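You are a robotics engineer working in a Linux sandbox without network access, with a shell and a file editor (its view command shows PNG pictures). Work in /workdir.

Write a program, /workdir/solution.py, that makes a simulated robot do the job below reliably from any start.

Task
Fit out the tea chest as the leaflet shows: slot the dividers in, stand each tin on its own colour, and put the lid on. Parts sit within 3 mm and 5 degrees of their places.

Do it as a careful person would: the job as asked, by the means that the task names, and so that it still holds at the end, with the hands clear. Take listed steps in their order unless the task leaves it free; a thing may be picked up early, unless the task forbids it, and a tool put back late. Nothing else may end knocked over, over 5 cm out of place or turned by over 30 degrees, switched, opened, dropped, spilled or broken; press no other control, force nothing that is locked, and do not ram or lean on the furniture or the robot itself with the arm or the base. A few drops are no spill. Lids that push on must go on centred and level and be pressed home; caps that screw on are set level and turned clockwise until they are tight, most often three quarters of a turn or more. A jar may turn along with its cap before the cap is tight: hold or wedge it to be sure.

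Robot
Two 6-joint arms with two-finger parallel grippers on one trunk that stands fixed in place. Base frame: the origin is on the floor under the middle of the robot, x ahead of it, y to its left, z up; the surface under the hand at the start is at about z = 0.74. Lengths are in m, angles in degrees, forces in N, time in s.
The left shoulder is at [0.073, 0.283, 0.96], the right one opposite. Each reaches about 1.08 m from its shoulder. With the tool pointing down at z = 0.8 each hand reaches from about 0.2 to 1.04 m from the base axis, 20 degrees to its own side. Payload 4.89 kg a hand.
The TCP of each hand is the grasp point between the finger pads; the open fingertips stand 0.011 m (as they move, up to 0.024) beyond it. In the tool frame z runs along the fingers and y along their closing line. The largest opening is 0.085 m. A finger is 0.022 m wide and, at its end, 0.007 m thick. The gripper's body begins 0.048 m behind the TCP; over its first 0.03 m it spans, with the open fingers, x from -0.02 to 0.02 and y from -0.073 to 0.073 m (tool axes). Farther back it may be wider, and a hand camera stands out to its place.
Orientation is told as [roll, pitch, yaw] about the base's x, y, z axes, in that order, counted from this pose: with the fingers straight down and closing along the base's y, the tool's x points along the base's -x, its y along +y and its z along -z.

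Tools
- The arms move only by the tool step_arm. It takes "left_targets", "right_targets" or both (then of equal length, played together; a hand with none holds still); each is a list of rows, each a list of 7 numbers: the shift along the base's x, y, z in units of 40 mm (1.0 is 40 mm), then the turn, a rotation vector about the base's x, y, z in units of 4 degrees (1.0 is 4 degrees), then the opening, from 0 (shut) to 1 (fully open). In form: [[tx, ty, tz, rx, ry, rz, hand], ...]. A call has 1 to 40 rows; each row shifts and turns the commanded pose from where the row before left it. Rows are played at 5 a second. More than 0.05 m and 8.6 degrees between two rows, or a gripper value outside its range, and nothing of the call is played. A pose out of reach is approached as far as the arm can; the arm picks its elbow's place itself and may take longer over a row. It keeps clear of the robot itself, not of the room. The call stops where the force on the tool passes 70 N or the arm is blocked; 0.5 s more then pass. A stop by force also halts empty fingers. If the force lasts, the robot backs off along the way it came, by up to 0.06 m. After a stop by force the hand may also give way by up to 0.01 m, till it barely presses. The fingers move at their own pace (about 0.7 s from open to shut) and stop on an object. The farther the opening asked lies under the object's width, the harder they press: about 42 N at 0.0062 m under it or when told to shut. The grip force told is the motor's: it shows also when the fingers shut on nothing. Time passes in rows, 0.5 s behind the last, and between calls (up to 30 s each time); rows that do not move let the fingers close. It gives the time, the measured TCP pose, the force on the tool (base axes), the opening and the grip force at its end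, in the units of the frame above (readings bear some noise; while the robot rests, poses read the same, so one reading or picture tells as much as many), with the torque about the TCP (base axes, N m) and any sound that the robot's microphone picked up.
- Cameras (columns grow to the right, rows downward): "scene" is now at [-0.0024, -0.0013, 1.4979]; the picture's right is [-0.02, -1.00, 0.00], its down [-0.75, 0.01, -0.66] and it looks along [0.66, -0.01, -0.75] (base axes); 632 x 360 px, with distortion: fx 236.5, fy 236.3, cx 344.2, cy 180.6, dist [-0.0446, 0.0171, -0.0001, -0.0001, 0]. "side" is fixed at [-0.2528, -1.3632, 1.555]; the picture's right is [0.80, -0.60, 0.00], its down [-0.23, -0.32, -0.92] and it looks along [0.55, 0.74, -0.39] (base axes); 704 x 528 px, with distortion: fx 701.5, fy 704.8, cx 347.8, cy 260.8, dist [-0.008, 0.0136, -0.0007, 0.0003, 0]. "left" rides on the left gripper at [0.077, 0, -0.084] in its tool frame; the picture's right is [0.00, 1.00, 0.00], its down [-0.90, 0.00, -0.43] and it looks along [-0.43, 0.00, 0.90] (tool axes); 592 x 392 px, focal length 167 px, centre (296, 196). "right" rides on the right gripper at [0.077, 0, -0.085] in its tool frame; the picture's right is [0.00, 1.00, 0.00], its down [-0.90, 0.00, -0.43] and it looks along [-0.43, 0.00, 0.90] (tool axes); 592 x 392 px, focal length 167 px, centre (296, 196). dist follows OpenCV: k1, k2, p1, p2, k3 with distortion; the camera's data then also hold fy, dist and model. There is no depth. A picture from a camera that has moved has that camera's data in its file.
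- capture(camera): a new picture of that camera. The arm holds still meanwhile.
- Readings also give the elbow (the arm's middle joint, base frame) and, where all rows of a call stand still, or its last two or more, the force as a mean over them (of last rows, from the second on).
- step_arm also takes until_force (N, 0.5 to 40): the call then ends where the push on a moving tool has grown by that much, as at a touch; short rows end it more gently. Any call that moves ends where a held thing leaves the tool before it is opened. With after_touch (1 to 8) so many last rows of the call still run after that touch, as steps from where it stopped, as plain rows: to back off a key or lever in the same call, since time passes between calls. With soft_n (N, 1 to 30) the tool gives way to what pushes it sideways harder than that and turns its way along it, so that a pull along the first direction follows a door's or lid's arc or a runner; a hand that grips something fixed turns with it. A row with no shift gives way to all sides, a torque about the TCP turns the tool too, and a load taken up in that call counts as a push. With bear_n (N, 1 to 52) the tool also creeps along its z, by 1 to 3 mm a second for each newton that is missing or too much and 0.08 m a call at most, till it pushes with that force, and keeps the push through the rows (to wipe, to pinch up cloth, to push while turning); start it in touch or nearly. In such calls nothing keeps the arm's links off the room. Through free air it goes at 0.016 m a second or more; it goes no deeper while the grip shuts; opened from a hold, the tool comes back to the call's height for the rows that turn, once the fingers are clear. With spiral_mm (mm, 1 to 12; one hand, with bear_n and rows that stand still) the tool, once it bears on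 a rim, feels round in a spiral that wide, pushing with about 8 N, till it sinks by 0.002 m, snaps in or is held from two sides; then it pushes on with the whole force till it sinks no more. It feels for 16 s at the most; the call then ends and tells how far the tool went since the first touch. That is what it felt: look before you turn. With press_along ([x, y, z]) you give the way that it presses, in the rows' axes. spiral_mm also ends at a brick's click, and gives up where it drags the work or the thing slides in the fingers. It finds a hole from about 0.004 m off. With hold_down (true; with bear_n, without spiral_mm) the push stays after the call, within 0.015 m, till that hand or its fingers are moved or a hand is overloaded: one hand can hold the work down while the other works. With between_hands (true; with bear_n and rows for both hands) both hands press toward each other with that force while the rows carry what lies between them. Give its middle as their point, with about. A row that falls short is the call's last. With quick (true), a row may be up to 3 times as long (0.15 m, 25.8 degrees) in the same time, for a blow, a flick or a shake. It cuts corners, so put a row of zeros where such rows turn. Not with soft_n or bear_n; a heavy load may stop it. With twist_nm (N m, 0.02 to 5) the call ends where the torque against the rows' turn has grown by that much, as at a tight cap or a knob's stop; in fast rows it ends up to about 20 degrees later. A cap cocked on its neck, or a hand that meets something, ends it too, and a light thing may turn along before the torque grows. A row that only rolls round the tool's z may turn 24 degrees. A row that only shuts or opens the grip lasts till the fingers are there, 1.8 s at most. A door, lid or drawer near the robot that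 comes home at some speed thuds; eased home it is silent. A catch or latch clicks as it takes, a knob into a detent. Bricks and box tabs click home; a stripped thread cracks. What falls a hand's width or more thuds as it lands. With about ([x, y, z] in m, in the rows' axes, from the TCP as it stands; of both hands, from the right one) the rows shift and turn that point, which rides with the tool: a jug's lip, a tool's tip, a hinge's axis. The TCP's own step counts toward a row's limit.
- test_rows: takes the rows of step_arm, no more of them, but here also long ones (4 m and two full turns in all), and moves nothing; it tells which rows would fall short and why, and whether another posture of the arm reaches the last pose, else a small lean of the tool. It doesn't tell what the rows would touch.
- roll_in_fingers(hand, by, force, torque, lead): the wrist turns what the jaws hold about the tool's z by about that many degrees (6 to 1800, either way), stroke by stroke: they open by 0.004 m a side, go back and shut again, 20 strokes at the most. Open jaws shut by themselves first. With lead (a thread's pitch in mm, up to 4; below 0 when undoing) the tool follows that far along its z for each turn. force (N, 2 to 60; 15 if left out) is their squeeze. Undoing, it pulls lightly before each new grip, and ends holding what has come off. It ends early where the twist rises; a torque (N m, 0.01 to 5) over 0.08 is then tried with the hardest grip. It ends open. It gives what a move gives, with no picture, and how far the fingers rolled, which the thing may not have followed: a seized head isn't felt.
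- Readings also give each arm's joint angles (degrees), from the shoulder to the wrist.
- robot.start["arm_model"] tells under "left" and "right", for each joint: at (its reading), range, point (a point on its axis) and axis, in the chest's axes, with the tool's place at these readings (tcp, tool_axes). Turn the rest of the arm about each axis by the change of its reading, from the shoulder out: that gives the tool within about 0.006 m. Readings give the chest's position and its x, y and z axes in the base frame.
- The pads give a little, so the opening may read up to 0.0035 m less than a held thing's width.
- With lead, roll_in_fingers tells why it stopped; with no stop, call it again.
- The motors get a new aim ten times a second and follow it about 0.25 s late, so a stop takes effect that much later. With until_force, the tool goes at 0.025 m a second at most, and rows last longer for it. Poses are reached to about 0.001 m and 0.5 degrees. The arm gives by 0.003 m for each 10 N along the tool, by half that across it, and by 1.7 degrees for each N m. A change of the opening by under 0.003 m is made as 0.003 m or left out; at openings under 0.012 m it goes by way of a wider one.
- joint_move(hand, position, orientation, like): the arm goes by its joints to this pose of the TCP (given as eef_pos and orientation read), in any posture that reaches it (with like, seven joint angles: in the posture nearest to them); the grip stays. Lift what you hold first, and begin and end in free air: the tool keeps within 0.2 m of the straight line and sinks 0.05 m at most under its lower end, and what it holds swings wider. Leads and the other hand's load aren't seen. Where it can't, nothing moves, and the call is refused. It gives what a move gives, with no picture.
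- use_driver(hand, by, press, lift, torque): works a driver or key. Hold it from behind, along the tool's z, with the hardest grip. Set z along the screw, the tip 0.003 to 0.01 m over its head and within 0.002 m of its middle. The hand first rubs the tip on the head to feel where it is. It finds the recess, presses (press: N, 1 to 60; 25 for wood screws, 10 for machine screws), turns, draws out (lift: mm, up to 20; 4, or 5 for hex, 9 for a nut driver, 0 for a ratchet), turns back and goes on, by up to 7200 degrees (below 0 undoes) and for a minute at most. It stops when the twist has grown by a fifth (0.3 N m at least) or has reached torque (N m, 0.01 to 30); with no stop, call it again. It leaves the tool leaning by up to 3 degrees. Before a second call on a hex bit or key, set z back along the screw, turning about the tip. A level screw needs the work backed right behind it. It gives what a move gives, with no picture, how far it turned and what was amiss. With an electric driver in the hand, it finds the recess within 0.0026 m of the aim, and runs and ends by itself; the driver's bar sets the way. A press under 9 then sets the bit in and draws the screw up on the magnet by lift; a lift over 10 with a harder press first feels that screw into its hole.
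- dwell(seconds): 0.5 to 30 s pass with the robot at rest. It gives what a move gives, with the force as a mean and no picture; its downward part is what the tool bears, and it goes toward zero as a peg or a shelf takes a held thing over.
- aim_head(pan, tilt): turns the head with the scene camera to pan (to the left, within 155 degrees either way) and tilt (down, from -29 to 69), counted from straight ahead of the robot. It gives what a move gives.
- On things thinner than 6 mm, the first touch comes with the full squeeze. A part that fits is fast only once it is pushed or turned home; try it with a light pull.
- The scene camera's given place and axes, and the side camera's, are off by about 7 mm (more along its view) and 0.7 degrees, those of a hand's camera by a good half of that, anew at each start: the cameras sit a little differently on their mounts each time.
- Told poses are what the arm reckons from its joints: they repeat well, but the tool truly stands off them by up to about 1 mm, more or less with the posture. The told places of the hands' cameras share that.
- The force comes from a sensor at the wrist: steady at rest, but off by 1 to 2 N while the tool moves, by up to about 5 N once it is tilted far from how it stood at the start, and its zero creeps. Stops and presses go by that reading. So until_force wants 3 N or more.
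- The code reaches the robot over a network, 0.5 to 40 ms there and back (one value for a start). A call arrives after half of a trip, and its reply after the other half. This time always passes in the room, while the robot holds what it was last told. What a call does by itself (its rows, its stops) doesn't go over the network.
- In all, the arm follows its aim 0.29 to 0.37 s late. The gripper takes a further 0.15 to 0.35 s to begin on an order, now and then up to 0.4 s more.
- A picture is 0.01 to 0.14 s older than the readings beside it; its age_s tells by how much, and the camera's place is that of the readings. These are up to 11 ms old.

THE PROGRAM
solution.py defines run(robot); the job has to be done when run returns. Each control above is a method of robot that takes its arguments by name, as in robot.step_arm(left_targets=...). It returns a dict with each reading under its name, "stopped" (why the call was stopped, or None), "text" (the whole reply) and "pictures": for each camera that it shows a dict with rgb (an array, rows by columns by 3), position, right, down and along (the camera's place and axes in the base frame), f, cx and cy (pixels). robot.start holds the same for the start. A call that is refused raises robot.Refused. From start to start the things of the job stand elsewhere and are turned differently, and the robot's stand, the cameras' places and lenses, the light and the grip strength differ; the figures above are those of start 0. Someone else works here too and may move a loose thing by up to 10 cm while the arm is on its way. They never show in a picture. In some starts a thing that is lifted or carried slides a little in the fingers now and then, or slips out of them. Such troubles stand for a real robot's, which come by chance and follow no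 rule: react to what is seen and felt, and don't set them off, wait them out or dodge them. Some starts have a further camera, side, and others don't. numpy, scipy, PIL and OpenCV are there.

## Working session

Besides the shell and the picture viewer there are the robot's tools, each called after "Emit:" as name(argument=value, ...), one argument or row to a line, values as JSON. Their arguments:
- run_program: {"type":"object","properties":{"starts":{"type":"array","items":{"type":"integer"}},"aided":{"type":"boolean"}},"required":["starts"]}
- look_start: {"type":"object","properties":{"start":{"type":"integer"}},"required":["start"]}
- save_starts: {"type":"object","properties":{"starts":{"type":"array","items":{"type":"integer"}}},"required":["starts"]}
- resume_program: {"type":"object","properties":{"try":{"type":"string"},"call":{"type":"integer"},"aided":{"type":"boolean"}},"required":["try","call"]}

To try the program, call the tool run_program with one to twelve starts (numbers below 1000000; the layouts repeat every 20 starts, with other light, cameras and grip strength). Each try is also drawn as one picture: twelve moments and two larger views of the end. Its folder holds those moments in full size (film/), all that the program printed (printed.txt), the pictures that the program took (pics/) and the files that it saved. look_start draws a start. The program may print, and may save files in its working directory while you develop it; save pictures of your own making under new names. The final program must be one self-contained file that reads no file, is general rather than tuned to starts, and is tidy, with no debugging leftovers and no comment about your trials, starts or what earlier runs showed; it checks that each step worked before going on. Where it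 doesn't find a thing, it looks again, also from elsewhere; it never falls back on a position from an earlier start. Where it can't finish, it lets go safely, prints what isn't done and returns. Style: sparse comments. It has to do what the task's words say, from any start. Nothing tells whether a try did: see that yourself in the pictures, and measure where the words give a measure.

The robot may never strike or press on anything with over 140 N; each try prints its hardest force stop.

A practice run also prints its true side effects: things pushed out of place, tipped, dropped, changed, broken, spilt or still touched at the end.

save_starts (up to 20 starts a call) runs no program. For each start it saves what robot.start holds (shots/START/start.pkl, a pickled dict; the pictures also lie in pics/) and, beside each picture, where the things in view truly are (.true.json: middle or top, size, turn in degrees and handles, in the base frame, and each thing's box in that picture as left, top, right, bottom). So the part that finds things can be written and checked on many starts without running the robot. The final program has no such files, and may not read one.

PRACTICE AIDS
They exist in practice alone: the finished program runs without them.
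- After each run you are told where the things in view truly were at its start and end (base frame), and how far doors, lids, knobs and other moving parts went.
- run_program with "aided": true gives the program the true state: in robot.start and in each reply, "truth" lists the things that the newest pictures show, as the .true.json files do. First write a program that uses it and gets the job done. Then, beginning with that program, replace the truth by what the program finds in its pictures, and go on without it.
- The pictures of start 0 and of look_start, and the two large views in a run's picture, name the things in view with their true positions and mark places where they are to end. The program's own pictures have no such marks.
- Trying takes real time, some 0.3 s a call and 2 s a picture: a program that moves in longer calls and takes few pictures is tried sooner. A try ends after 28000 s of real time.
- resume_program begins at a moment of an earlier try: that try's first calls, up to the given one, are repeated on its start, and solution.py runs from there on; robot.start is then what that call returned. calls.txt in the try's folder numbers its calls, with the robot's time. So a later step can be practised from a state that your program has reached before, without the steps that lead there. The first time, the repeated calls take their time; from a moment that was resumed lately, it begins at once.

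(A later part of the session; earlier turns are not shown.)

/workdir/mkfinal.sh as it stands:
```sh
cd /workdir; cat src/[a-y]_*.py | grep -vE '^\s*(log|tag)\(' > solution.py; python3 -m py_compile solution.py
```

Emit:
run_program(
  starts=[120,121,122,123,124,125,126,127,128,129,137,157],
)

```text
start 120: the program ran to its end; ended at 796 s after 378 calls; force stops 0; side effects: none; picture: runs/040_start120/film.png
truly, at the start (base frame, m): tea chest middle [0.613, -0.015, 0.761], turned -172.0 degrees; long divider middle [0.672, -0.173, 0.76], turned 0.0 degrees; short divider middle [0.673, -0.229, 0.76], turned 0.0 degrees; long divider middle [0.673, -0.201, 0.76], turned 0.0 degrees; short divider middle [0.673, -0.257, 0.76], turned 0.0 degrees; rooibos tin middle [0.675, 0.246, 0.772], turned -106.0 degrees; ginger tin middle [0.587, 0.337, 0.772], turned -108.0 degrees; camomile tin middle [0.751, 0.278, 0.772], turned -57.0 degrees; mint tin middle [0.606, 0.182, 0.772], turned -74.0 degrees; sencha tin middle [0.761, 0.201, 0.772], turned -108.0 degrees; assam tin middle [0.664, 0.346, 0.772], turned -57.0 degrees; berry tin middle [0.508, 0.182, 0.768], turned -42.0 degrees; rose tin middle [0.742, 0.356, 0.772], turned -74.0 degrees; oolong tin middle [0.575, 0.258, 0.772], turned -16.0 degrees; glazed lid middle [0.674, -0.378, 0.776], turned -90.0 degrees; black tray middle [0.673, -0.318, 0.747], turned -90.0 degrees
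truly, at the end (base frame, m): tea chest middle [0.613, -0.015, 0.761], turned -172.0 degrees; long divider middle [0.608, 0.014, 0.764], turned 8.0 degrees; short divider middle [0.582, -0.02, 0.764], turned -82.0 degrees; long divider middle [0.617, -0.044, 0.764], turned 8.0 degrees; short divider middle [0.644, -0.011, 0.764], turned -81.0 degrees; rooibos tin middle [0.682, -0.062, 0.776], turned -171.0 degrees; ginger tin middle [0.621, -0.072, 0.776], turned -172.0 degrees; camomile tin middle [0.56, -0.082, 0.776], turned -172.0 degrees; mint tin middle [0.674, -0.006, 0.776], turned -172.0 degrees; sencha tin middle [0.612, -0.015, 0.776], turned -172.0 degrees; assam tin middle [0.552, -0.025, 0.776], turned -171.0 degrees; berry tin middle [0.666, 0.05, 0.776], turned -171.0 degrees; rose tin middle [0.604, 0.041, 0.776], turned -172.0 degrees; oolong tin middle [0.543, 0.032, 0.776], turned -172.0 degrees; glazed lid middle [0.613, -0.016, 0.806], turned -172.0 degrees; black tray middle [0.673, -0.318, 0.747], turned -90.0 degrees
END calls 378 cpu 95

start 121: the program ran to its end; ended at 704 s after 351 calls; force stops 0; side effects: none; picture: runs/040_start121/film.png
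truly, at the start (base frame, m): tea chest middle [0.65, 0.082, 0.761], turned -90.0 degrees; long divider middle [0.693, -0.101, 0.76], turned -11.0 degrees; short divider middle [0.683, -0.156, 0.76], turned -11.0 degrees; long divider middle [0.688, -0.129, 0.76], turned -11.0 degrees; short divider middle [0.677, -0.184, 0.76], turned -11.0 degrees; rooibos tin middle [0.627, 0.276, 0.772], turned -104.0 degrees; ginger tin middle [0.565, 0.439, 0.772], turned -121.0 degrees; camomile tin middle [0.712, 0.346, 0.772], turned -70.0 degrees; mint tin middle [0.549, 0.284, 0.772], turned -87.0 degrees; sencha tin middle [0.705, 0.268, 0.772], turned -121.0 degrees; assam tin middle [0.643, 0.431, 0.772], turned -70.0 degrees; berry tin middle [0.557, 0.362, 0.772], turned -104.0 degrees; rose tin middle [0.72, 0.424, 0.772], turned -87.0 degrees; oolong tin middle [0.635, 0.354, 0.772], turned -121.0 degrees; glazed lid middle [0.655, -0.303, 0.776], turned -101.0 degrees; black tray middle [0.666, -0.244, 0.747], turned -101.0 degrees
truly, at the end (base frame, m): tea chest middle [0.651, 0.082, 0.761], turned -90.0 degrees; long divider middle [0.68, 0.082, 0.764], turned -90.0 degrees; short divider middle [0.651, 0.051, 0.764], turned 0.0 degrees; long divider middle [0.622, 0.082, 0.764], turned -90.0 degrees; short divider middle [0.65, 0.114, 0.764], turned 0.0 degrees; rooibos tin middle [0.708, 0.145, 0.776], turned -91.0 degrees; ginger tin middle [0.708, 0.083, 0.776], turned -91.0 degrees; camomile tin middle [0.71, 0.022, 0.776], turned -90.0 degrees; mint tin middle [0.651, 0.144, 0.776], turned -90.0 degrees; sencha tin middle [0.652, 0.082, 0.776], turned -90.0 degrees; assam tin middle [0.652, 0.021, 0.776], turned -90.0 degrees; berry tin middle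 [0.592, 0.144, 0.776], turned -90.0 degrees; rose tin middle [0.593, 0.083, 0.776], turned -89.0 degrees; oolong tin middle [0.593, 0.02, 0.776], turned -90.0 degrees; glazed lid middle [0.652, 0.082, 0.806], turned -90.0 degrees; cream tray middle [0.635, 0.354, 0.747], turned -96.0 degrees
Setback: the mint tin has been moved.
END calls 351 cpu 92

start 122: the program ran to its end; ended at 925 s after 462 calls; force stops 0; side effects: none; picture: runs/040_start122/film.png
truly, at the start (base frame, m): tea chest middle [0.643, 0.003, 0.761], turned 172.0 degrees; long divider middle [0.679, -0.172, 0.76], turned -4.0 degrees; short divider middle [0.675, -0.228, 0.76], turned -4.0 degrees; long divider middle [0.677, -0.2, 0.76], turned -4.0 degrees; short divider middle [0.673, -0.256, 0.76], turned -4.0 degrees; rooibos tin middle [0.696, 0.206, 0.772], turned -106.0 degrees; ginger tin middle [0.641, 0.372, 0.772], turned -123.0 degrees; camomile tin middle [0.784, 0.272, 0.772], turned -72.0 degrees; mint tin middle [0.619, 0.217, 0.772], turned -89.0 degrees; sencha tin middle [0.794, 0.186, 0.772], turned -88.0 degrees; assam tin middle [0.718, 0.36, 0.772], turned -72.0 degrees; berry tin middle [0.55, 0.264, 0.768], turned 169.0 degrees; rose tin middle [0.796, 0.349, 0.772], turned -89.0 degrees; oolong tin middle [0.682, 0.281, 0.772], turned 157.0 degrees; glazed lid middle [0.665, -0.377, 0.776], turned -94.0 degrees; cream tray middle [0.707, 0.283, 0.747], turned -98.0 degrees
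truly, at the end (base frame, m): tea chest middle [0.642, 0.003, 0.761], turned 172.0 degrees; long divider middle [0.639, -0.026, 0.764], turned -7.0 degrees; short divider middle [0.612, 0.007, 0.764], turned 82.0 degrees; long divider middle [0.646, 0.032, 0.764], turned -7.0 degrees; short divider middle [0.673, -0.001, 0.764], turned 82.0 degrees; rooibos tin middle [0.695, -0.064, 0.776], turned 173.0 degrees; ginger tin middle [0.635, -0.056, 0.776], turned 173.0 degrees; camomile tin middle [0.572, -0.047, 0.776], turned 173.0 degrees; mint tin middle [0.704, -0.005, 0.776], turned 172.0 degrees; sencha tin middle [0.642, 0.003, 0.776], turned 172.0 degrees; assam tin middle [0.581, 0.011, 0.776], turned 173.0 degrees; berry tin middle [0.713, 0.053, 0.776], turned 172.0 degrees; rose tin middle [0.651, 0.061, 0.776], turned 173.0 degrees; oolong tin middle [0.589, 0.069, 0.776], turned 173.0 degrees; glazed lid middle [0.643, 0.003, 0.806], turned -8.0 degrees; black tray middle [0.669, -0.317, 0.747], turned -94.0 degrees
Setback: the berry tin has been moved.
Setback: a part slipped out of the left hand.
END calls 462 cpu 131

start 123: the program ran to its end; ended at 869 s after 423 calls; force stops 0; side effects: none; picture: runs/040_start123/film.png
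truly, at the start (base frame, m): tea chest middle [0.633, -0.01, 0.761], turned -91.0 degrees; long divider middle [0.624, -0.173, 0.76], turned -5.0 degrees; short divider middle [0.619, -0.229, 0.76], turned -5.0 degrees; long divider middle [0.621, -0.201, 0.76], turned -5.0 degrees; short divider middle [0.616, -0.257, 0.76], turned -5.0 degrees; rooibos tin middle [0.659, 0.177, 0.772], turned -96.0 degrees; ginger tin middle [0.576, 0.331, 0.772], turned -113.0 degrees; camomile tin middle [0.735, 0.257, 0.772], turned -62.0 degrees; mint tin middle [0.565, 0.24, 0.772], turned 108.0 degrees; sencha tin middle [0.727, 0.164, 0.772], turned 17.0 degrees; assam tin middle [0.654, 0.333, 0.772], turned -62.0 degrees; berry tin middle [0.509, 0.143, 0.768], turned 55.0 degrees; rose tin middle [0.732, 0.335, 0.772], turned -79.0 degrees; oolong tin middle [0.657, 0.255, 0.772], turned -113.0 degrees; glazed lid middle [0.606, -0.377, 0.776], turned -95.0 degrees; cream tray middle [0.657, 0.255, 0.747], turned -88.0 degrees
truly, at the end (base frame, m): tea chest middle [0.633, -0.01, 0.761], turned -91.0 degrees; long divider middle [0.662, -0.011, 0.764], turned 89.0 degrees; short divider middle [0.633, -0.041, 0.764], turned -1.0 degrees; long divider middle [0.604, -0.009, 0.764], turned 89.0 degrees; short divider middle [0.634, 0.021, 0.764], turned -1.0 degrees; rooibos tin middle [0.693, 0.05, 0.776], turned -92.0 degrees; ginger tin middle [0.692, -0.012, 0.776], turned -91.0 degrees; camomile tin middle [0.691, -0.074, 0.776], turned -91.0 degrees; mint tin middle [0.635, 0.051, 0.776], turned -91.0 degrees; sencha tin middle [0.633, -0.01, 0.776], turned -91.0 degrees; assam tin middle [0.633, -0.073, 0.776], turned -91.0 degrees; berry tin middle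 [0.578, 0.051, 0.776], turned -91.0 degrees; rose tin middle [0.577, -0.01, 0.776], turned -91.0 degrees; oolong tin middle [0.574, -0.071, 0.776], turned -92.0 degrees; glazed lid middle [0.634, -0.009, 0.806], turned -91.0 degrees; black tray middle [0.611, -0.318, 0.747], turned -95.0 degrees
Setback: a part slipped out of the left hand.
Setback: a part slipped out of the left hand.
END calls 423 cpu 138

start 124: the program ran to its end; ended at 816 s after 400 calls; force stops 0; side effects: none; picture: runs/040_start124/film.png
truly, at the start (base frame, m): tea chest middle [0.541, -0.001, 0.761], turned 87.0 degrees; long divider middle [0.538, -0.176, 0.76], turned 8.0 degrees; short divider middle [0.546, -0.231, 0.76], turned 8.0 degrees; long divider middle [0.542, -0.204, 0.76], turned 8.0 degrees; short divider middle [0.549, -0.259, 0.76], turned 8.0 degrees; rooibos tin middle [0.662, 0.176, 0.772], turned -116.0 degrees; ginger tin middle [0.597, 0.347, 0.772], turned -118.0 degrees; camomile tin middle [0.766, 0.267, 0.772], turned -94.0 degrees; mint tin middle [0.59, 0.192, 0.772], turned -84.0 degrees; sencha tin middle [0.746, 0.184, 0.772], turned -118.0 degrees; assam tin middle [0.675, 0.344, 0.772], turned -67.0 degrees; berry tin middle [0.508, 0.253, 0.768], turned 1.0 degrees; rose tin middle [0.753, 0.34, 0.772], turned -84.0 degrees; oolong tin middle [0.671, 0.266, 0.772], turned -118.0 degrees; glazed lid middle [0.566, -0.379, 0.776], turned -82.0 degrees; black tray middle [0.558, -0.319, 0.747], turned -82.0 degrees
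truly, at the end (base frame, m): tea chest middle [0.541, 0.0, 0.761], turned 87.0 degrees; long divider middle [0.512, 0.002, 0.764], turned 87.0 degrees; short divider middle [0.543, 0.031, 0.764], turned -3.0 degrees; long divider middle [0.57, -0.002, 0.764], turned 87.0 degrees; short divider middle [0.54, -0.031, 0.764], turned -3.0 degrees; rooibos tin middle [0.481, -0.06, 0.776], turned 87.0 degrees; ginger tin middle [0.484, 0.003, 0.776], turned 87.0 degrees; camomile tin middle [0.487, 0.064, 0.776], turned 89.0 degrees; mint tin middle [0.539, -0.062, 0.776], turned 87.0 degrees; sencha tin middle [0.542, 0.0, 0.776], turned 87.0 degrees; assam tin middle [0.544, 0.061, 0.776], turned 87.0 degrees; berry tin middle [0.595, -0.065, 0.776], turned 87.0 degrees; rose tin middle [0.599, -0.002, 0.776], turned 86.0 degrees; oolong tin middle [0.601, 0.058, 0.776], turned 87.0 degrees; glazed lid middle [0.541, 0.001, 0.806], turned -93.0 degrees; black tray middle [0.558, -0.319, 0.747], turned -82.0 degrees
Setback: a part slipped out of the left hand.
END calls 400 cpu 96

start 125: the program ran to its end; ended at 725 s after 370 calls; force stops 0; side effects: none; picture: runs/040_start125/film.png
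truly, at the start (base frame, m): tea chest middle [0.621, 0.028, 0.761], turned -77.0 degrees; long divider middle [0.69, -0.177, 0.76], turned -6.0 degrees; short divider middle [0.685, -0.233, 0.76], turned -6.0 degrees; long divider middle [0.688, -0.205, 0.76], turned -6.0 degrees; short divider middle [0.682, -0.261, 0.76], turned -6.0 degrees; rooibos tin middle [0.509, 0.238, 0.768], turned -103.0 degrees; ginger tin middle [0.579, 0.387, 0.772], turned -115.0 degrees; camomile tin middle [0.735, 0.309, 0.772], turned -64.0 degrees; mint tin middle [0.623, 0.23, 0.772], turned -119.0 degrees; sencha tin middle [0.734, 0.231, 0.772], turned -115.0 degrees; assam tin middle [0.657, 0.387, 0.772], turned -64.0 degrees; berry tin middle [0.579, 0.309, 0.772], turned -98.0 degrees; rose tin middle [0.735, 0.387, 0.772], turned -81.0 degrees; oolong tin middle [0.657, 0.309, 0.772], turned -115.0 degrees; glazed lid middle [0.67, -0.381, 0.776], turned -96.0 degrees; black tray middle [0.676, -0.321, 0.747], turned -96.0 degrees
truly, at the end (base frame, m): tea chest middle [0.62, 0.027, 0.761], turned -76.0 degrees; long divider middle [0.649, 0.034, 0.764], turned -76.0 degrees; short divider middle [0.628, -0.003, 0.764], turned 14.0 degrees; long divider middle [0.592, 0.02, 0.764], turned -76.0 degrees; short divider middle [0.613, 0.057, 0.764], turned 14.0 degrees; rooibos tin middle [0.662, 0.1, 0.776], turned -76.0 degrees; ginger tin middle [0.676, 0.04, 0.776], turned -76.0 degrees; camomile tin middle [0.692, -0.019, 0.776], turned -76.0 degrees; mint tin middle [0.606, 0.087, 0.776], turned -76.0 degrees; sencha tin middle [0.62, 0.026, 0.776], turned -76.0 degrees; assam tin middle [0.636, -0.034, 0.776], turned -77.0 degrees; berry tin middle [0.549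, 0.073, 0.776], turned -75.0 degrees; rose tin middle [0.564, 0.013, 0.776], turned -76.0 degrees; oolong tin middle [0.579, -0.048, 0.776], turned -76.0 degrees; glazed lid middle [0.62, 0.027, 0.806], turned -77.0 degrees; cream tray middle [0.657, 0.309, 0.747], turned -90.0 degrees
END calls 370 cpu 97

start 126: the program ran to its end; ended at 725 s after 378 calls; force stops 0; side effects: none; picture: runs/040_start126/film.png
truly, at the start (base frame, m): tea chest middle [0.636, -0.001, 0.761], turned -84.0 degrees; long divider middle [0.661, -0.172, 0.76], turned 2.0 degrees; short divider middle [0.662, -0.228, 0.76], turned 2.0 degrees; long divider middle [0.662, -0.2, 0.76], turned 2.0 degrees; short divider middle [0.663, -0.256, 0.76], turned 2.0 degrees; rooibos tin middle [0.618, 0.224, 0.772], turned -91.0 degrees; ginger tin middle [0.52, 0.368, 0.772], turned -108.0 degrees; camomile tin middle [0.685, 0.311, 0.772], turned -57.0 degrees; mint tin middle [0.54, 0.214, 0.772], turned -74.0 degrees; sencha tin middle [0.688, 0.211, 0.772], turned -42.0 degrees; assam tin middle [0.598, 0.378, 0.772], turned -57.0 degrees; berry tin middle [0.53, 0.291, 0.772], turned -91.0 degrees; rose tin middle [0.675, 0.388, 0.772], turned -74.0 degrees; oolong tin middle [0.608, 0.301, 0.772], turned -108.0 degrees; glazed lid middle [0.667, -0.377, 0.776], turned -88.0 degrees; cream tray middle [0.608, 0.301, 0.747], turned -83.0 degrees
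truly, at the end (base frame, m): tea chest middle [0.636, -0.001, 0.761], turned -84.0 degrees; long divider middle [0.665, 0.002, 0.764], turned -84.0 degrees; short divider middle [0.639, -0.032, 0.764], turned 6.0 degrees; long divider middle [0.607, -0.004, 0.764], turned -84.0 degrees; short divider middle [0.632, 0.03, 0.764], turned 6.0 degrees; rooibos tin middle [0.687, 0.066, 0.776], turned -84.0 degrees; ginger tin middle [0.693, 0.005, 0.776], turned -83.0 degrees; camomile tin middle [0.701, -0.057, 0.776], turned -83.0 degrees; mint tin middle [0.63, 0.06, 0.776], turned -83.0 degrees; sencha tin middle [0.636, -0.001, 0.776], turned -84.0 degrees; assam tin middle [0.644, -0.062, 0.776], turned -84.0 degrees; berry tin middle [0.572, 0.054, 0.776], turned -83.0 degrees; rose tin middle [0.579, -0.008, 0.776], turned -83.0 degrees; oolong tin middle [0.586, -0.068, 0.776], turned -84.0 degrees; glazed lid middle [0.637, -0.001, 0.806], turned -84.0 degrees; cream tray middle [0.608, 0.301, 0.747], turned -83.0 degrees
END calls 378 cpu 89

start 127: the program ran to its end; ended at 726 s after 364 calls; force stops 0; side effects: none; picture: runs/040_start127/film.png
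truly, at the start (base frame, m): tea chest middle [0.685, 0.091, 0.761], turned -89.0 degrees; long divider middle [0.715, -0.072, 0.76], turned -2.0 degrees; short divider middle [0.714, -0.128, 0.76], turned -2.0 degrees; long divider middle [0.714, -0.1, 0.76], turned -2.0 degrees; short divider middle [0.713, -0.156, 0.76], turned -2.0 degrees; rooibos tin middle [0.732, 0.281, 0.772], turned -94.0 degrees; ginger tin middle [0.643, 0.43, 0.772], turned -111.0 degrees; camomile tin middle [0.804, 0.364, 0.772], turned -60.0 degrees; mint tin middle [0.655, 0.275, 0.772], turned -77.0 degrees; sencha tin middle [0.81, 0.287, 0.772], turned -111.0 degrees; assam tin middle [0.721, 0.436, 0.772], turned -60.0 degrees; berry tin middle [0.649, 0.353, 0.772], turned -94.0 degrees; rose tin middle [0.799, 0.442, 0.772], turned -77.0 degrees; oolong tin middle [0.727, 0.358, 0.772], turned -111.0 degrees; glazed lid middle [0.709, -0.277, 0.776], turned -92.0 degrees; black tray middle [0.711, -0.217, 0.747], turned -92.0 degrees
truly, at the end (base frame, m): tea chest middle [0.685, 0.091, 0.761], turned -89.0 degrees; long divider middle [0.714, 0.092, 0.764], turned -89.0 degrees; short divider middle [0.686, 0.06, 0.764], turned 1.0 degrees; long divider middle [0.656, 0.091, 0.764], turned -89.0 degrees; short divider middle [0.685, 0.122, 0.764], turned 1.0 degrees; rooibos tin middle [0.742, 0.154, 0.776], turned -89.0 degrees; ginger tin middle [0.744, 0.092, 0.776], turned -89.0 degrees; camomile tin middle [0.744, 0.029, 0.776], turned -90.0 degrees; mint tin middle [0.685, 0.152, 0.776], turned -89.0 degrees; sencha tin middle [0.685, 0.092, 0.776], turned -89.0 degrees; assam tin middle [0.686, 0.028, 0.776], turned -88.0 degrees; berry tin middle [0.626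, 0.153, 0.776], turned -89.0 degrees; rose tin middle [0.628, 0.091, 0.776], turned -89.0 degrees; oolong tin middle [0.628, 0.029, 0.776], turned -89.0 degrees; glazed lid middle [0.686, 0.091, 0.806], turned -89.0 degrees; cream tray middle [0.727, 0.358, 0.747], turned -86.0 degrees
Setback: the fingers met something beside the ginger tin.
END calls 364 cpu 108

start 128: the program ran to its end; ended at 715 s after 348 calls; force stops 0; side effects: none; picture: runs/040_start128/film.png
truly, at the start (base frame, m): tea chest middle [0.645, 0.034, 0.761], turned -96.0 degrees; long divider middle [0.574, -0.126, 0.76], turned 0.0 degrees; short divider middle [0.574, -0.182, 0.76], turned 0.0 degrees; long divider middle [0.574, -0.154, 0.76], turned 0.0 degrees; short divider middle [0.574, -0.21, 0.76], turned 0.0 degrees; rooibos tin middle [0.679, 0.226, 0.772], turned -72.0 degrees; ginger tin middle [0.575, 0.386, 0.772], turned -104.0 degrees; camomile tin middle [0.743, 0.339, 0.772], turned -53.0 degrees; mint tin middle [0.604, 0.233, 0.772], turned -70.0 degrees; sencha tin middle [0.757, 0.262, 0.772], turned -104.0 degrees; assam tin middle [0.651, 0.401, 0.772], turned -53.0 degrees; berry tin middle [0.568, 0.31, 0.772], turned 30.0 degrees; rose tin middle [0.728, 0.415, 0.772], turned -70.0 degrees; oolong tin middle [0.666, 0.324, 0.772], turned -104.0 degrees; glazed lid middle [0.575, -0.331, 0.776], turned -90.0 degrees; black tray middle [0.574, -0.271, 0.747], turned -90.0 degrees
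truly, at the end (base frame, m): tea chest middle [0.645, 0.033, 0.761], turned -96.0 degrees; long divider middle [0.674, 0.03, 0.764], turned 84.0 degrees; short divider middle [0.642, 0.002, 0.764], turned -7.0 degrees; long divider middle [0.617, 0.036, 0.764], turned 84.0 degrees; short divider middle [0.649, 0.064, 0.764], turned -7.0 degrees; rooibos tin middle [0.71, 0.088, 0.776], turned -96.0 degrees; ginger tin middle [0.704, 0.027, 0.776], turned -96.0 degrees; camomile tin middle [0.696, -0.035, 0.776], turned -96.0 degrees; mint tin middle [0.653, 0.095, 0.776], turned -96.0 degrees; sencha tin middle [0.646, 0.033, 0.776], turned -96.0 degrees; assam tin middle [0.639, -0.03, 0.776], turned -97.0 degrees; berry tin middle [0.596, 0.1, 0.776], turned -96.0 degrees; rose tin middle [0.588, 0.04, 0.776], turned -97.0 degrees; oolong tin middle [0.58, -0.022, 0.776], turned -97.0 degrees; glazed lid middle [0.646, 0.034, 0.806], turned -96.0 degrees; black tray middle [0.574, -0.271, 0.747], turned -90.0 degrees
END calls 348 cpu 88

start 129: the program ran to its end; ended at 707 s after 339 calls; force stops 0; side effects: none; picture: runs/040_start129/film.png
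truly, at the start (base frame, m): tea chest middle [0.655, 0.007, 0.761], turned -96.0 degrees; long divider middle [0.634, -0.168, 0.76], turned 0.0 degrees; short divider middle [0.633, -0.224, 0.76], turned 0.0 degrees; long divider middle [0.634, -0.196, 0.76], turned 0.0 degrees; short divider middle [0.633, -0.252, 0.76], turned 0.0 degrees; rooibos tin middle [0.688, 0.206, 0.772], turned -94.0 degrees; ginger tin middle [0.599, 0.356, 0.772], turned -111.0 degrees; camomile tin middle [0.778, 0.287, 0.772], turned -121.0 degrees; mint tin middle [0.59, 0.187, 0.772], turned -44.0 degrees; sencha tin middle [0.766, 0.212, 0.772], turned -111.0 degrees; assam tin middle [0.677, 0.362, 0.772], turned -60.0 degrees; berry tin middle [0.604, 0.278, 0.772], turned -94.0 degrees; rose tin middle [0.754, 0.367, 0.772], turned -77.0 degrees; oolong tin middle [0.682, 0.284, 0.772], turned -111.0 degrees; glazed lid middle [0.632, -0.373, 0.776], turned -90.0 degrees; black tray middle [0.633, -0.313, 0.747], turned -90.0 degrees
truly, at the end (base frame, m): tea chest middle [0.655, 0.007, 0.761], turned -96.0 degrees; long divider middle [0.684, 0.004, 0.764], turned 84.0 degrees; short divider middle [0.651, -0.024, 0.764], turned -6.0 degrees; long divider middle [0.626, 0.01, 0.764], turned 84.0 degrees; short divider middle [0.658, 0.038, 0.764], turned -6.0 degrees; rooibos tin middle [0.72, 0.061, 0.776], turned -96.0 degrees; ginger tin middle [0.713, 0.002, 0.776], turned -96.0 degrees; camomile tin middle [0.705, -0.06, 0.776], turned -96.0 degrees; mint tin middle [0.662, 0.067, 0.776], turned -96.0 degrees; sencha tin middle [0.655, 0.007, 0.776], turned -96.0 degrees; assam tin middle [0.648, -0.055, 0.776], turned -97.0 degrees; berry tin middle [0.604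, 0.075, 0.776], turned -96.0 degrees; rose tin middle [0.597, 0.012, 0.776], turned -96.0 degrees; oolong tin middle [0.592, -0.048, 0.776], turned -96.0 degrees; glazed lid middle [0.656, 0.007, 0.806], turned -96.0 degrees; black tray middle [0.633, -0.313, 0.747], turned -90.0 degrees
END calls 339 cpu 94

start 137: the program ran to its end; ended at 722 s after 367 calls; force stops 0; side effects: none; picture: runs/040_start137/film.png
truly, at the start (base frame, m): tea chest middle [0.624, 0.007, 0.761], turned -96.0 degrees; long divider middle [0.682, -0.175, 0.76], turned -4.0 degrees; short divider middle [0.679, -0.231, 0.76], turned -4.0 degrees; long divider middle [0.681, -0.203, 0.76], turned -4.0 degrees; short divider middle [0.677, -0.259, 0.76], turned -4.0 degrees; rooibos tin middle [0.656, 0.227, 0.772], turned -3.0 degrees; ginger tin middle [0.6, 0.383, 0.772], turned -122.0 degrees; camomile tin middle [0.752, 0.295, 0.772], turned 111.0 degrees; mint tin middle [0.581, 0.229, 0.772], turned -88.0 degrees; sencha tin middle [0.735, 0.209, 0.772], turned -122.0 degrees; assam tin middle [0.677, 0.374, 0.772], turned -71.0 degrees; berry tin middle [0.59, 0.306, 0.772], turned -105.0 degrees; rose tin middle [0.755, 0.364, 0.772], turned -88.0 degrees; oolong tin middle [0.668, 0.296, 0.772], turned -122.0 degrees; glazed lid middle [0.668, -0.38, 0.776], turned -94.0 degrees; cream tray middle [0.668, 0.296, 0.747], turned -97.0 degrees
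truly, at the end (base frame, m): tea chest middle [0.624, 0.006, 0.761], turned -96.0 degrees; long divider middle [0.653, 0.004, 0.764], turned 84.0 degrees; short divider middle [0.621, -0.024, 0.764], turned -6.0 degrees; long divider middle [0.595, 0.009, 0.764], turned 84.0 degrees; short divider middle [0.627, 0.037, 0.764], turned -6.0 degrees; rooibos tin middle [0.688, 0.062, 0.776], turned -95.0 degrees; ginger tin middle [0.681, 0.001, 0.776], turned -95.0 degrees; camomile tin middle [0.676, -0.062, 0.776], turned -96.0 degrees; mint tin middle [0.631, 0.068, 0.776], turned -96.0 degrees; sencha tin middle [0.623, 0.006, 0.776], turned -96.0 degrees; assam tin middle [0.618, -0.056, 0.776], turned -96.0 degrees; berry tin middle [0.573, 0.073, 0.776], turned -96.0 degrees; rose tin middle [0.567, 0.012, 0.776], turned -95.0 degrees; oolong tin middle [0.56, -0.05, 0.776], turned -96.0 degrees; glazed lid middle [0.624, 0.007, 0.806], turned -96.0 degrees; cream tray middle [0.668, 0.296, 0.747], turned -97.0 degrees
END calls 367 cpu 92

start 157: the program ran to its end; ended at 743 s after 384 calls; force stops 0; side effects: none; picture: runs/040_start157/film.png
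truly, at the start (base frame, m): tea chest middle [0.624, 0.007, 0.761], turned -96.0 degrees; long divider middle [0.682, -0.176, 0.76], turned -4.0 degrees; short divider middle [0.679, -0.232, 0.76], turned -4.0 degrees; long divider middle [0.68, -0.204, 0.76], turned -4.0 degrees; short divider middle [0.677, -0.26, 0.76], turned -4.0 degrees; rooibos tin middle [0.656, 0.227, 0.772], turned -3.0 degrees; ginger tin middle [0.6, 0.383, 0.772], turned -122.0 degrees; camomile tin middle [0.752, 0.295, 0.772], turned 111.0 degrees; mint tin middle [0.581, 0.228, 0.772], turned -88.0 degrees; sencha tin middle [0.736, 0.209, 0.772], turned -122.0 degrees; assam tin middle [0.677, 0.373, 0.772], turned -71.0 degrees; berry tin middle [0.59, 0.306, 0.772], turned -105.0 degrees; rose tin middle [0.755, 0.364, 0.772], turned -88.0 degrees; oolong tin middle [0.668, 0.296, 0.772], turned -122.0 degrees; glazed lid middle [0.668, -0.38, 0.776], turned -94.0 degrees; black tray middle [0.672, -0.32, 0.747], turned -94.0 degrees
truly, at the end (base frame, m): tea chest middle [0.624, 0.007, 0.761], turned -96.0 degrees; long divider middle [0.653, 0.004, 0.764], turned 84.0 degrees; short divider middle [0.621, -0.024, 0.764], turned -6.0 degrees; long divider middle [0.595, 0.01, 0.764], turned 84.0 degrees; short divider middle [0.627, 0.038, 0.764], turned -6.0 degrees; rooibos tin middle [0.688, 0.063, 0.776], turned -96.0 degrees; ginger tin middle [0.682, 0.001, 0.776], turned -97.0 degrees; camomile tin middle [0.675, -0.06, 0.776], turned -95.0 degrees; mint tin middle [0.63, 0.067, 0.776], turned -96.0 degrees; sencha tin middle [0.624, 0.006, 0.776], turned -96.0 degrees; assam tin middle [0.617, -0.055, 0.776], turned -95.0 degrees; berry tin middle [0.572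, 0.074, 0.776], turned -96.0 degrees; rose tin middle [0.567, 0.013, 0.776], turned -96.0 degrees; oolong tin middle [0.56, -0.048, 0.776], turned -95.0 degrees; glazed lid middle [0.624, 0.007, 0.806], turned -96.0 degrees; cream tray middle [0.668, 0.296, 0.747], turned -97.0 degrees
END calls 384 cpu 93
```

```bash
cd /workdir && sh mkfinal.sh && cmp solution.py old/final_039.py && echo same && python3 lint.py && grep -n "open(\|np.load\|pickle\|imread\|imwrite\|truth" solution.py | head; wc -l solution.py
```

```text
same
lines 1800 longest 120 over 120: 0 comment lines 26 docstrings 81 log/tag []
1800 solution.py
```

```bash
cd /workdir && grep -n "#" solution.py | head -80; grep -n "print(" solution.py
```

```text
29:# Kind, middle and direction of each divider in the chest's frame.
33:# Column, row and colour of each tea's patch, in the order of the leaflet.
61:# ---------------------------------------------------------------- geometry
167:# ---------------------------------------------------------------- pictures
241:# ---------------------------------------------------------------- edge fitting
242:# An edge model is an array of rows: point, tangent, outward direction, colour step outward (zeros: any step).
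335:# ---------------------------------------------------------------- the chest
419:# ---------------------------------------------------------------- dividers, lid and wall
531:# ---------------------------------------------------------------- the tins
535:# The hue of each tin's top, and how far shade and glare may shift it.
613:# ---------------------------------------------------------------- things that have fallen
614:# Here a pose is that of the thing's centre: a tin's with z toward its top, a divider's with z out of its upper face.
616:# The hue of each tin's paint and its spread, its least saturation, and its least chroma before the chest's wood.
621:# The hue of each wood and its spread, and its least and greatest brightness.
791:# ---------------------------------------------------------------- the arms
936:# ---------------------------------------------------------------- the job
940:# The forearm passes left of the wrist, and a window sill stands out from the wall.
943:# The leaflet leans back from no less than this far behind the chest's middle.
977:    # ------------------------------------------------------------ getting about
1021:    # ------------------------------------------------------------ the chest
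1092:    # ------------------------------------------------------------ dividers
1273:    # ------------------------------------------------------------ a divider that has fallen
1414:    # ------------------------------------------------------------ tins
1578:    # ------------------------------------------------------------ a tin that has fallen
1641:    # ------------------------------------------------------------ the lid
1738:    # ------------------------------------------------------------ all of it
1745:                print(f"Setback: {setback}.")
1767:                    print(f"The {tea} tin has to wait: {trouble}.")
1787:        print(f"Stopped: {reason}. Not in place: {', '.join(left_over) or 'nothing'}.")
1792:            print(f"The hand isn't clear: {trouble}.")
```

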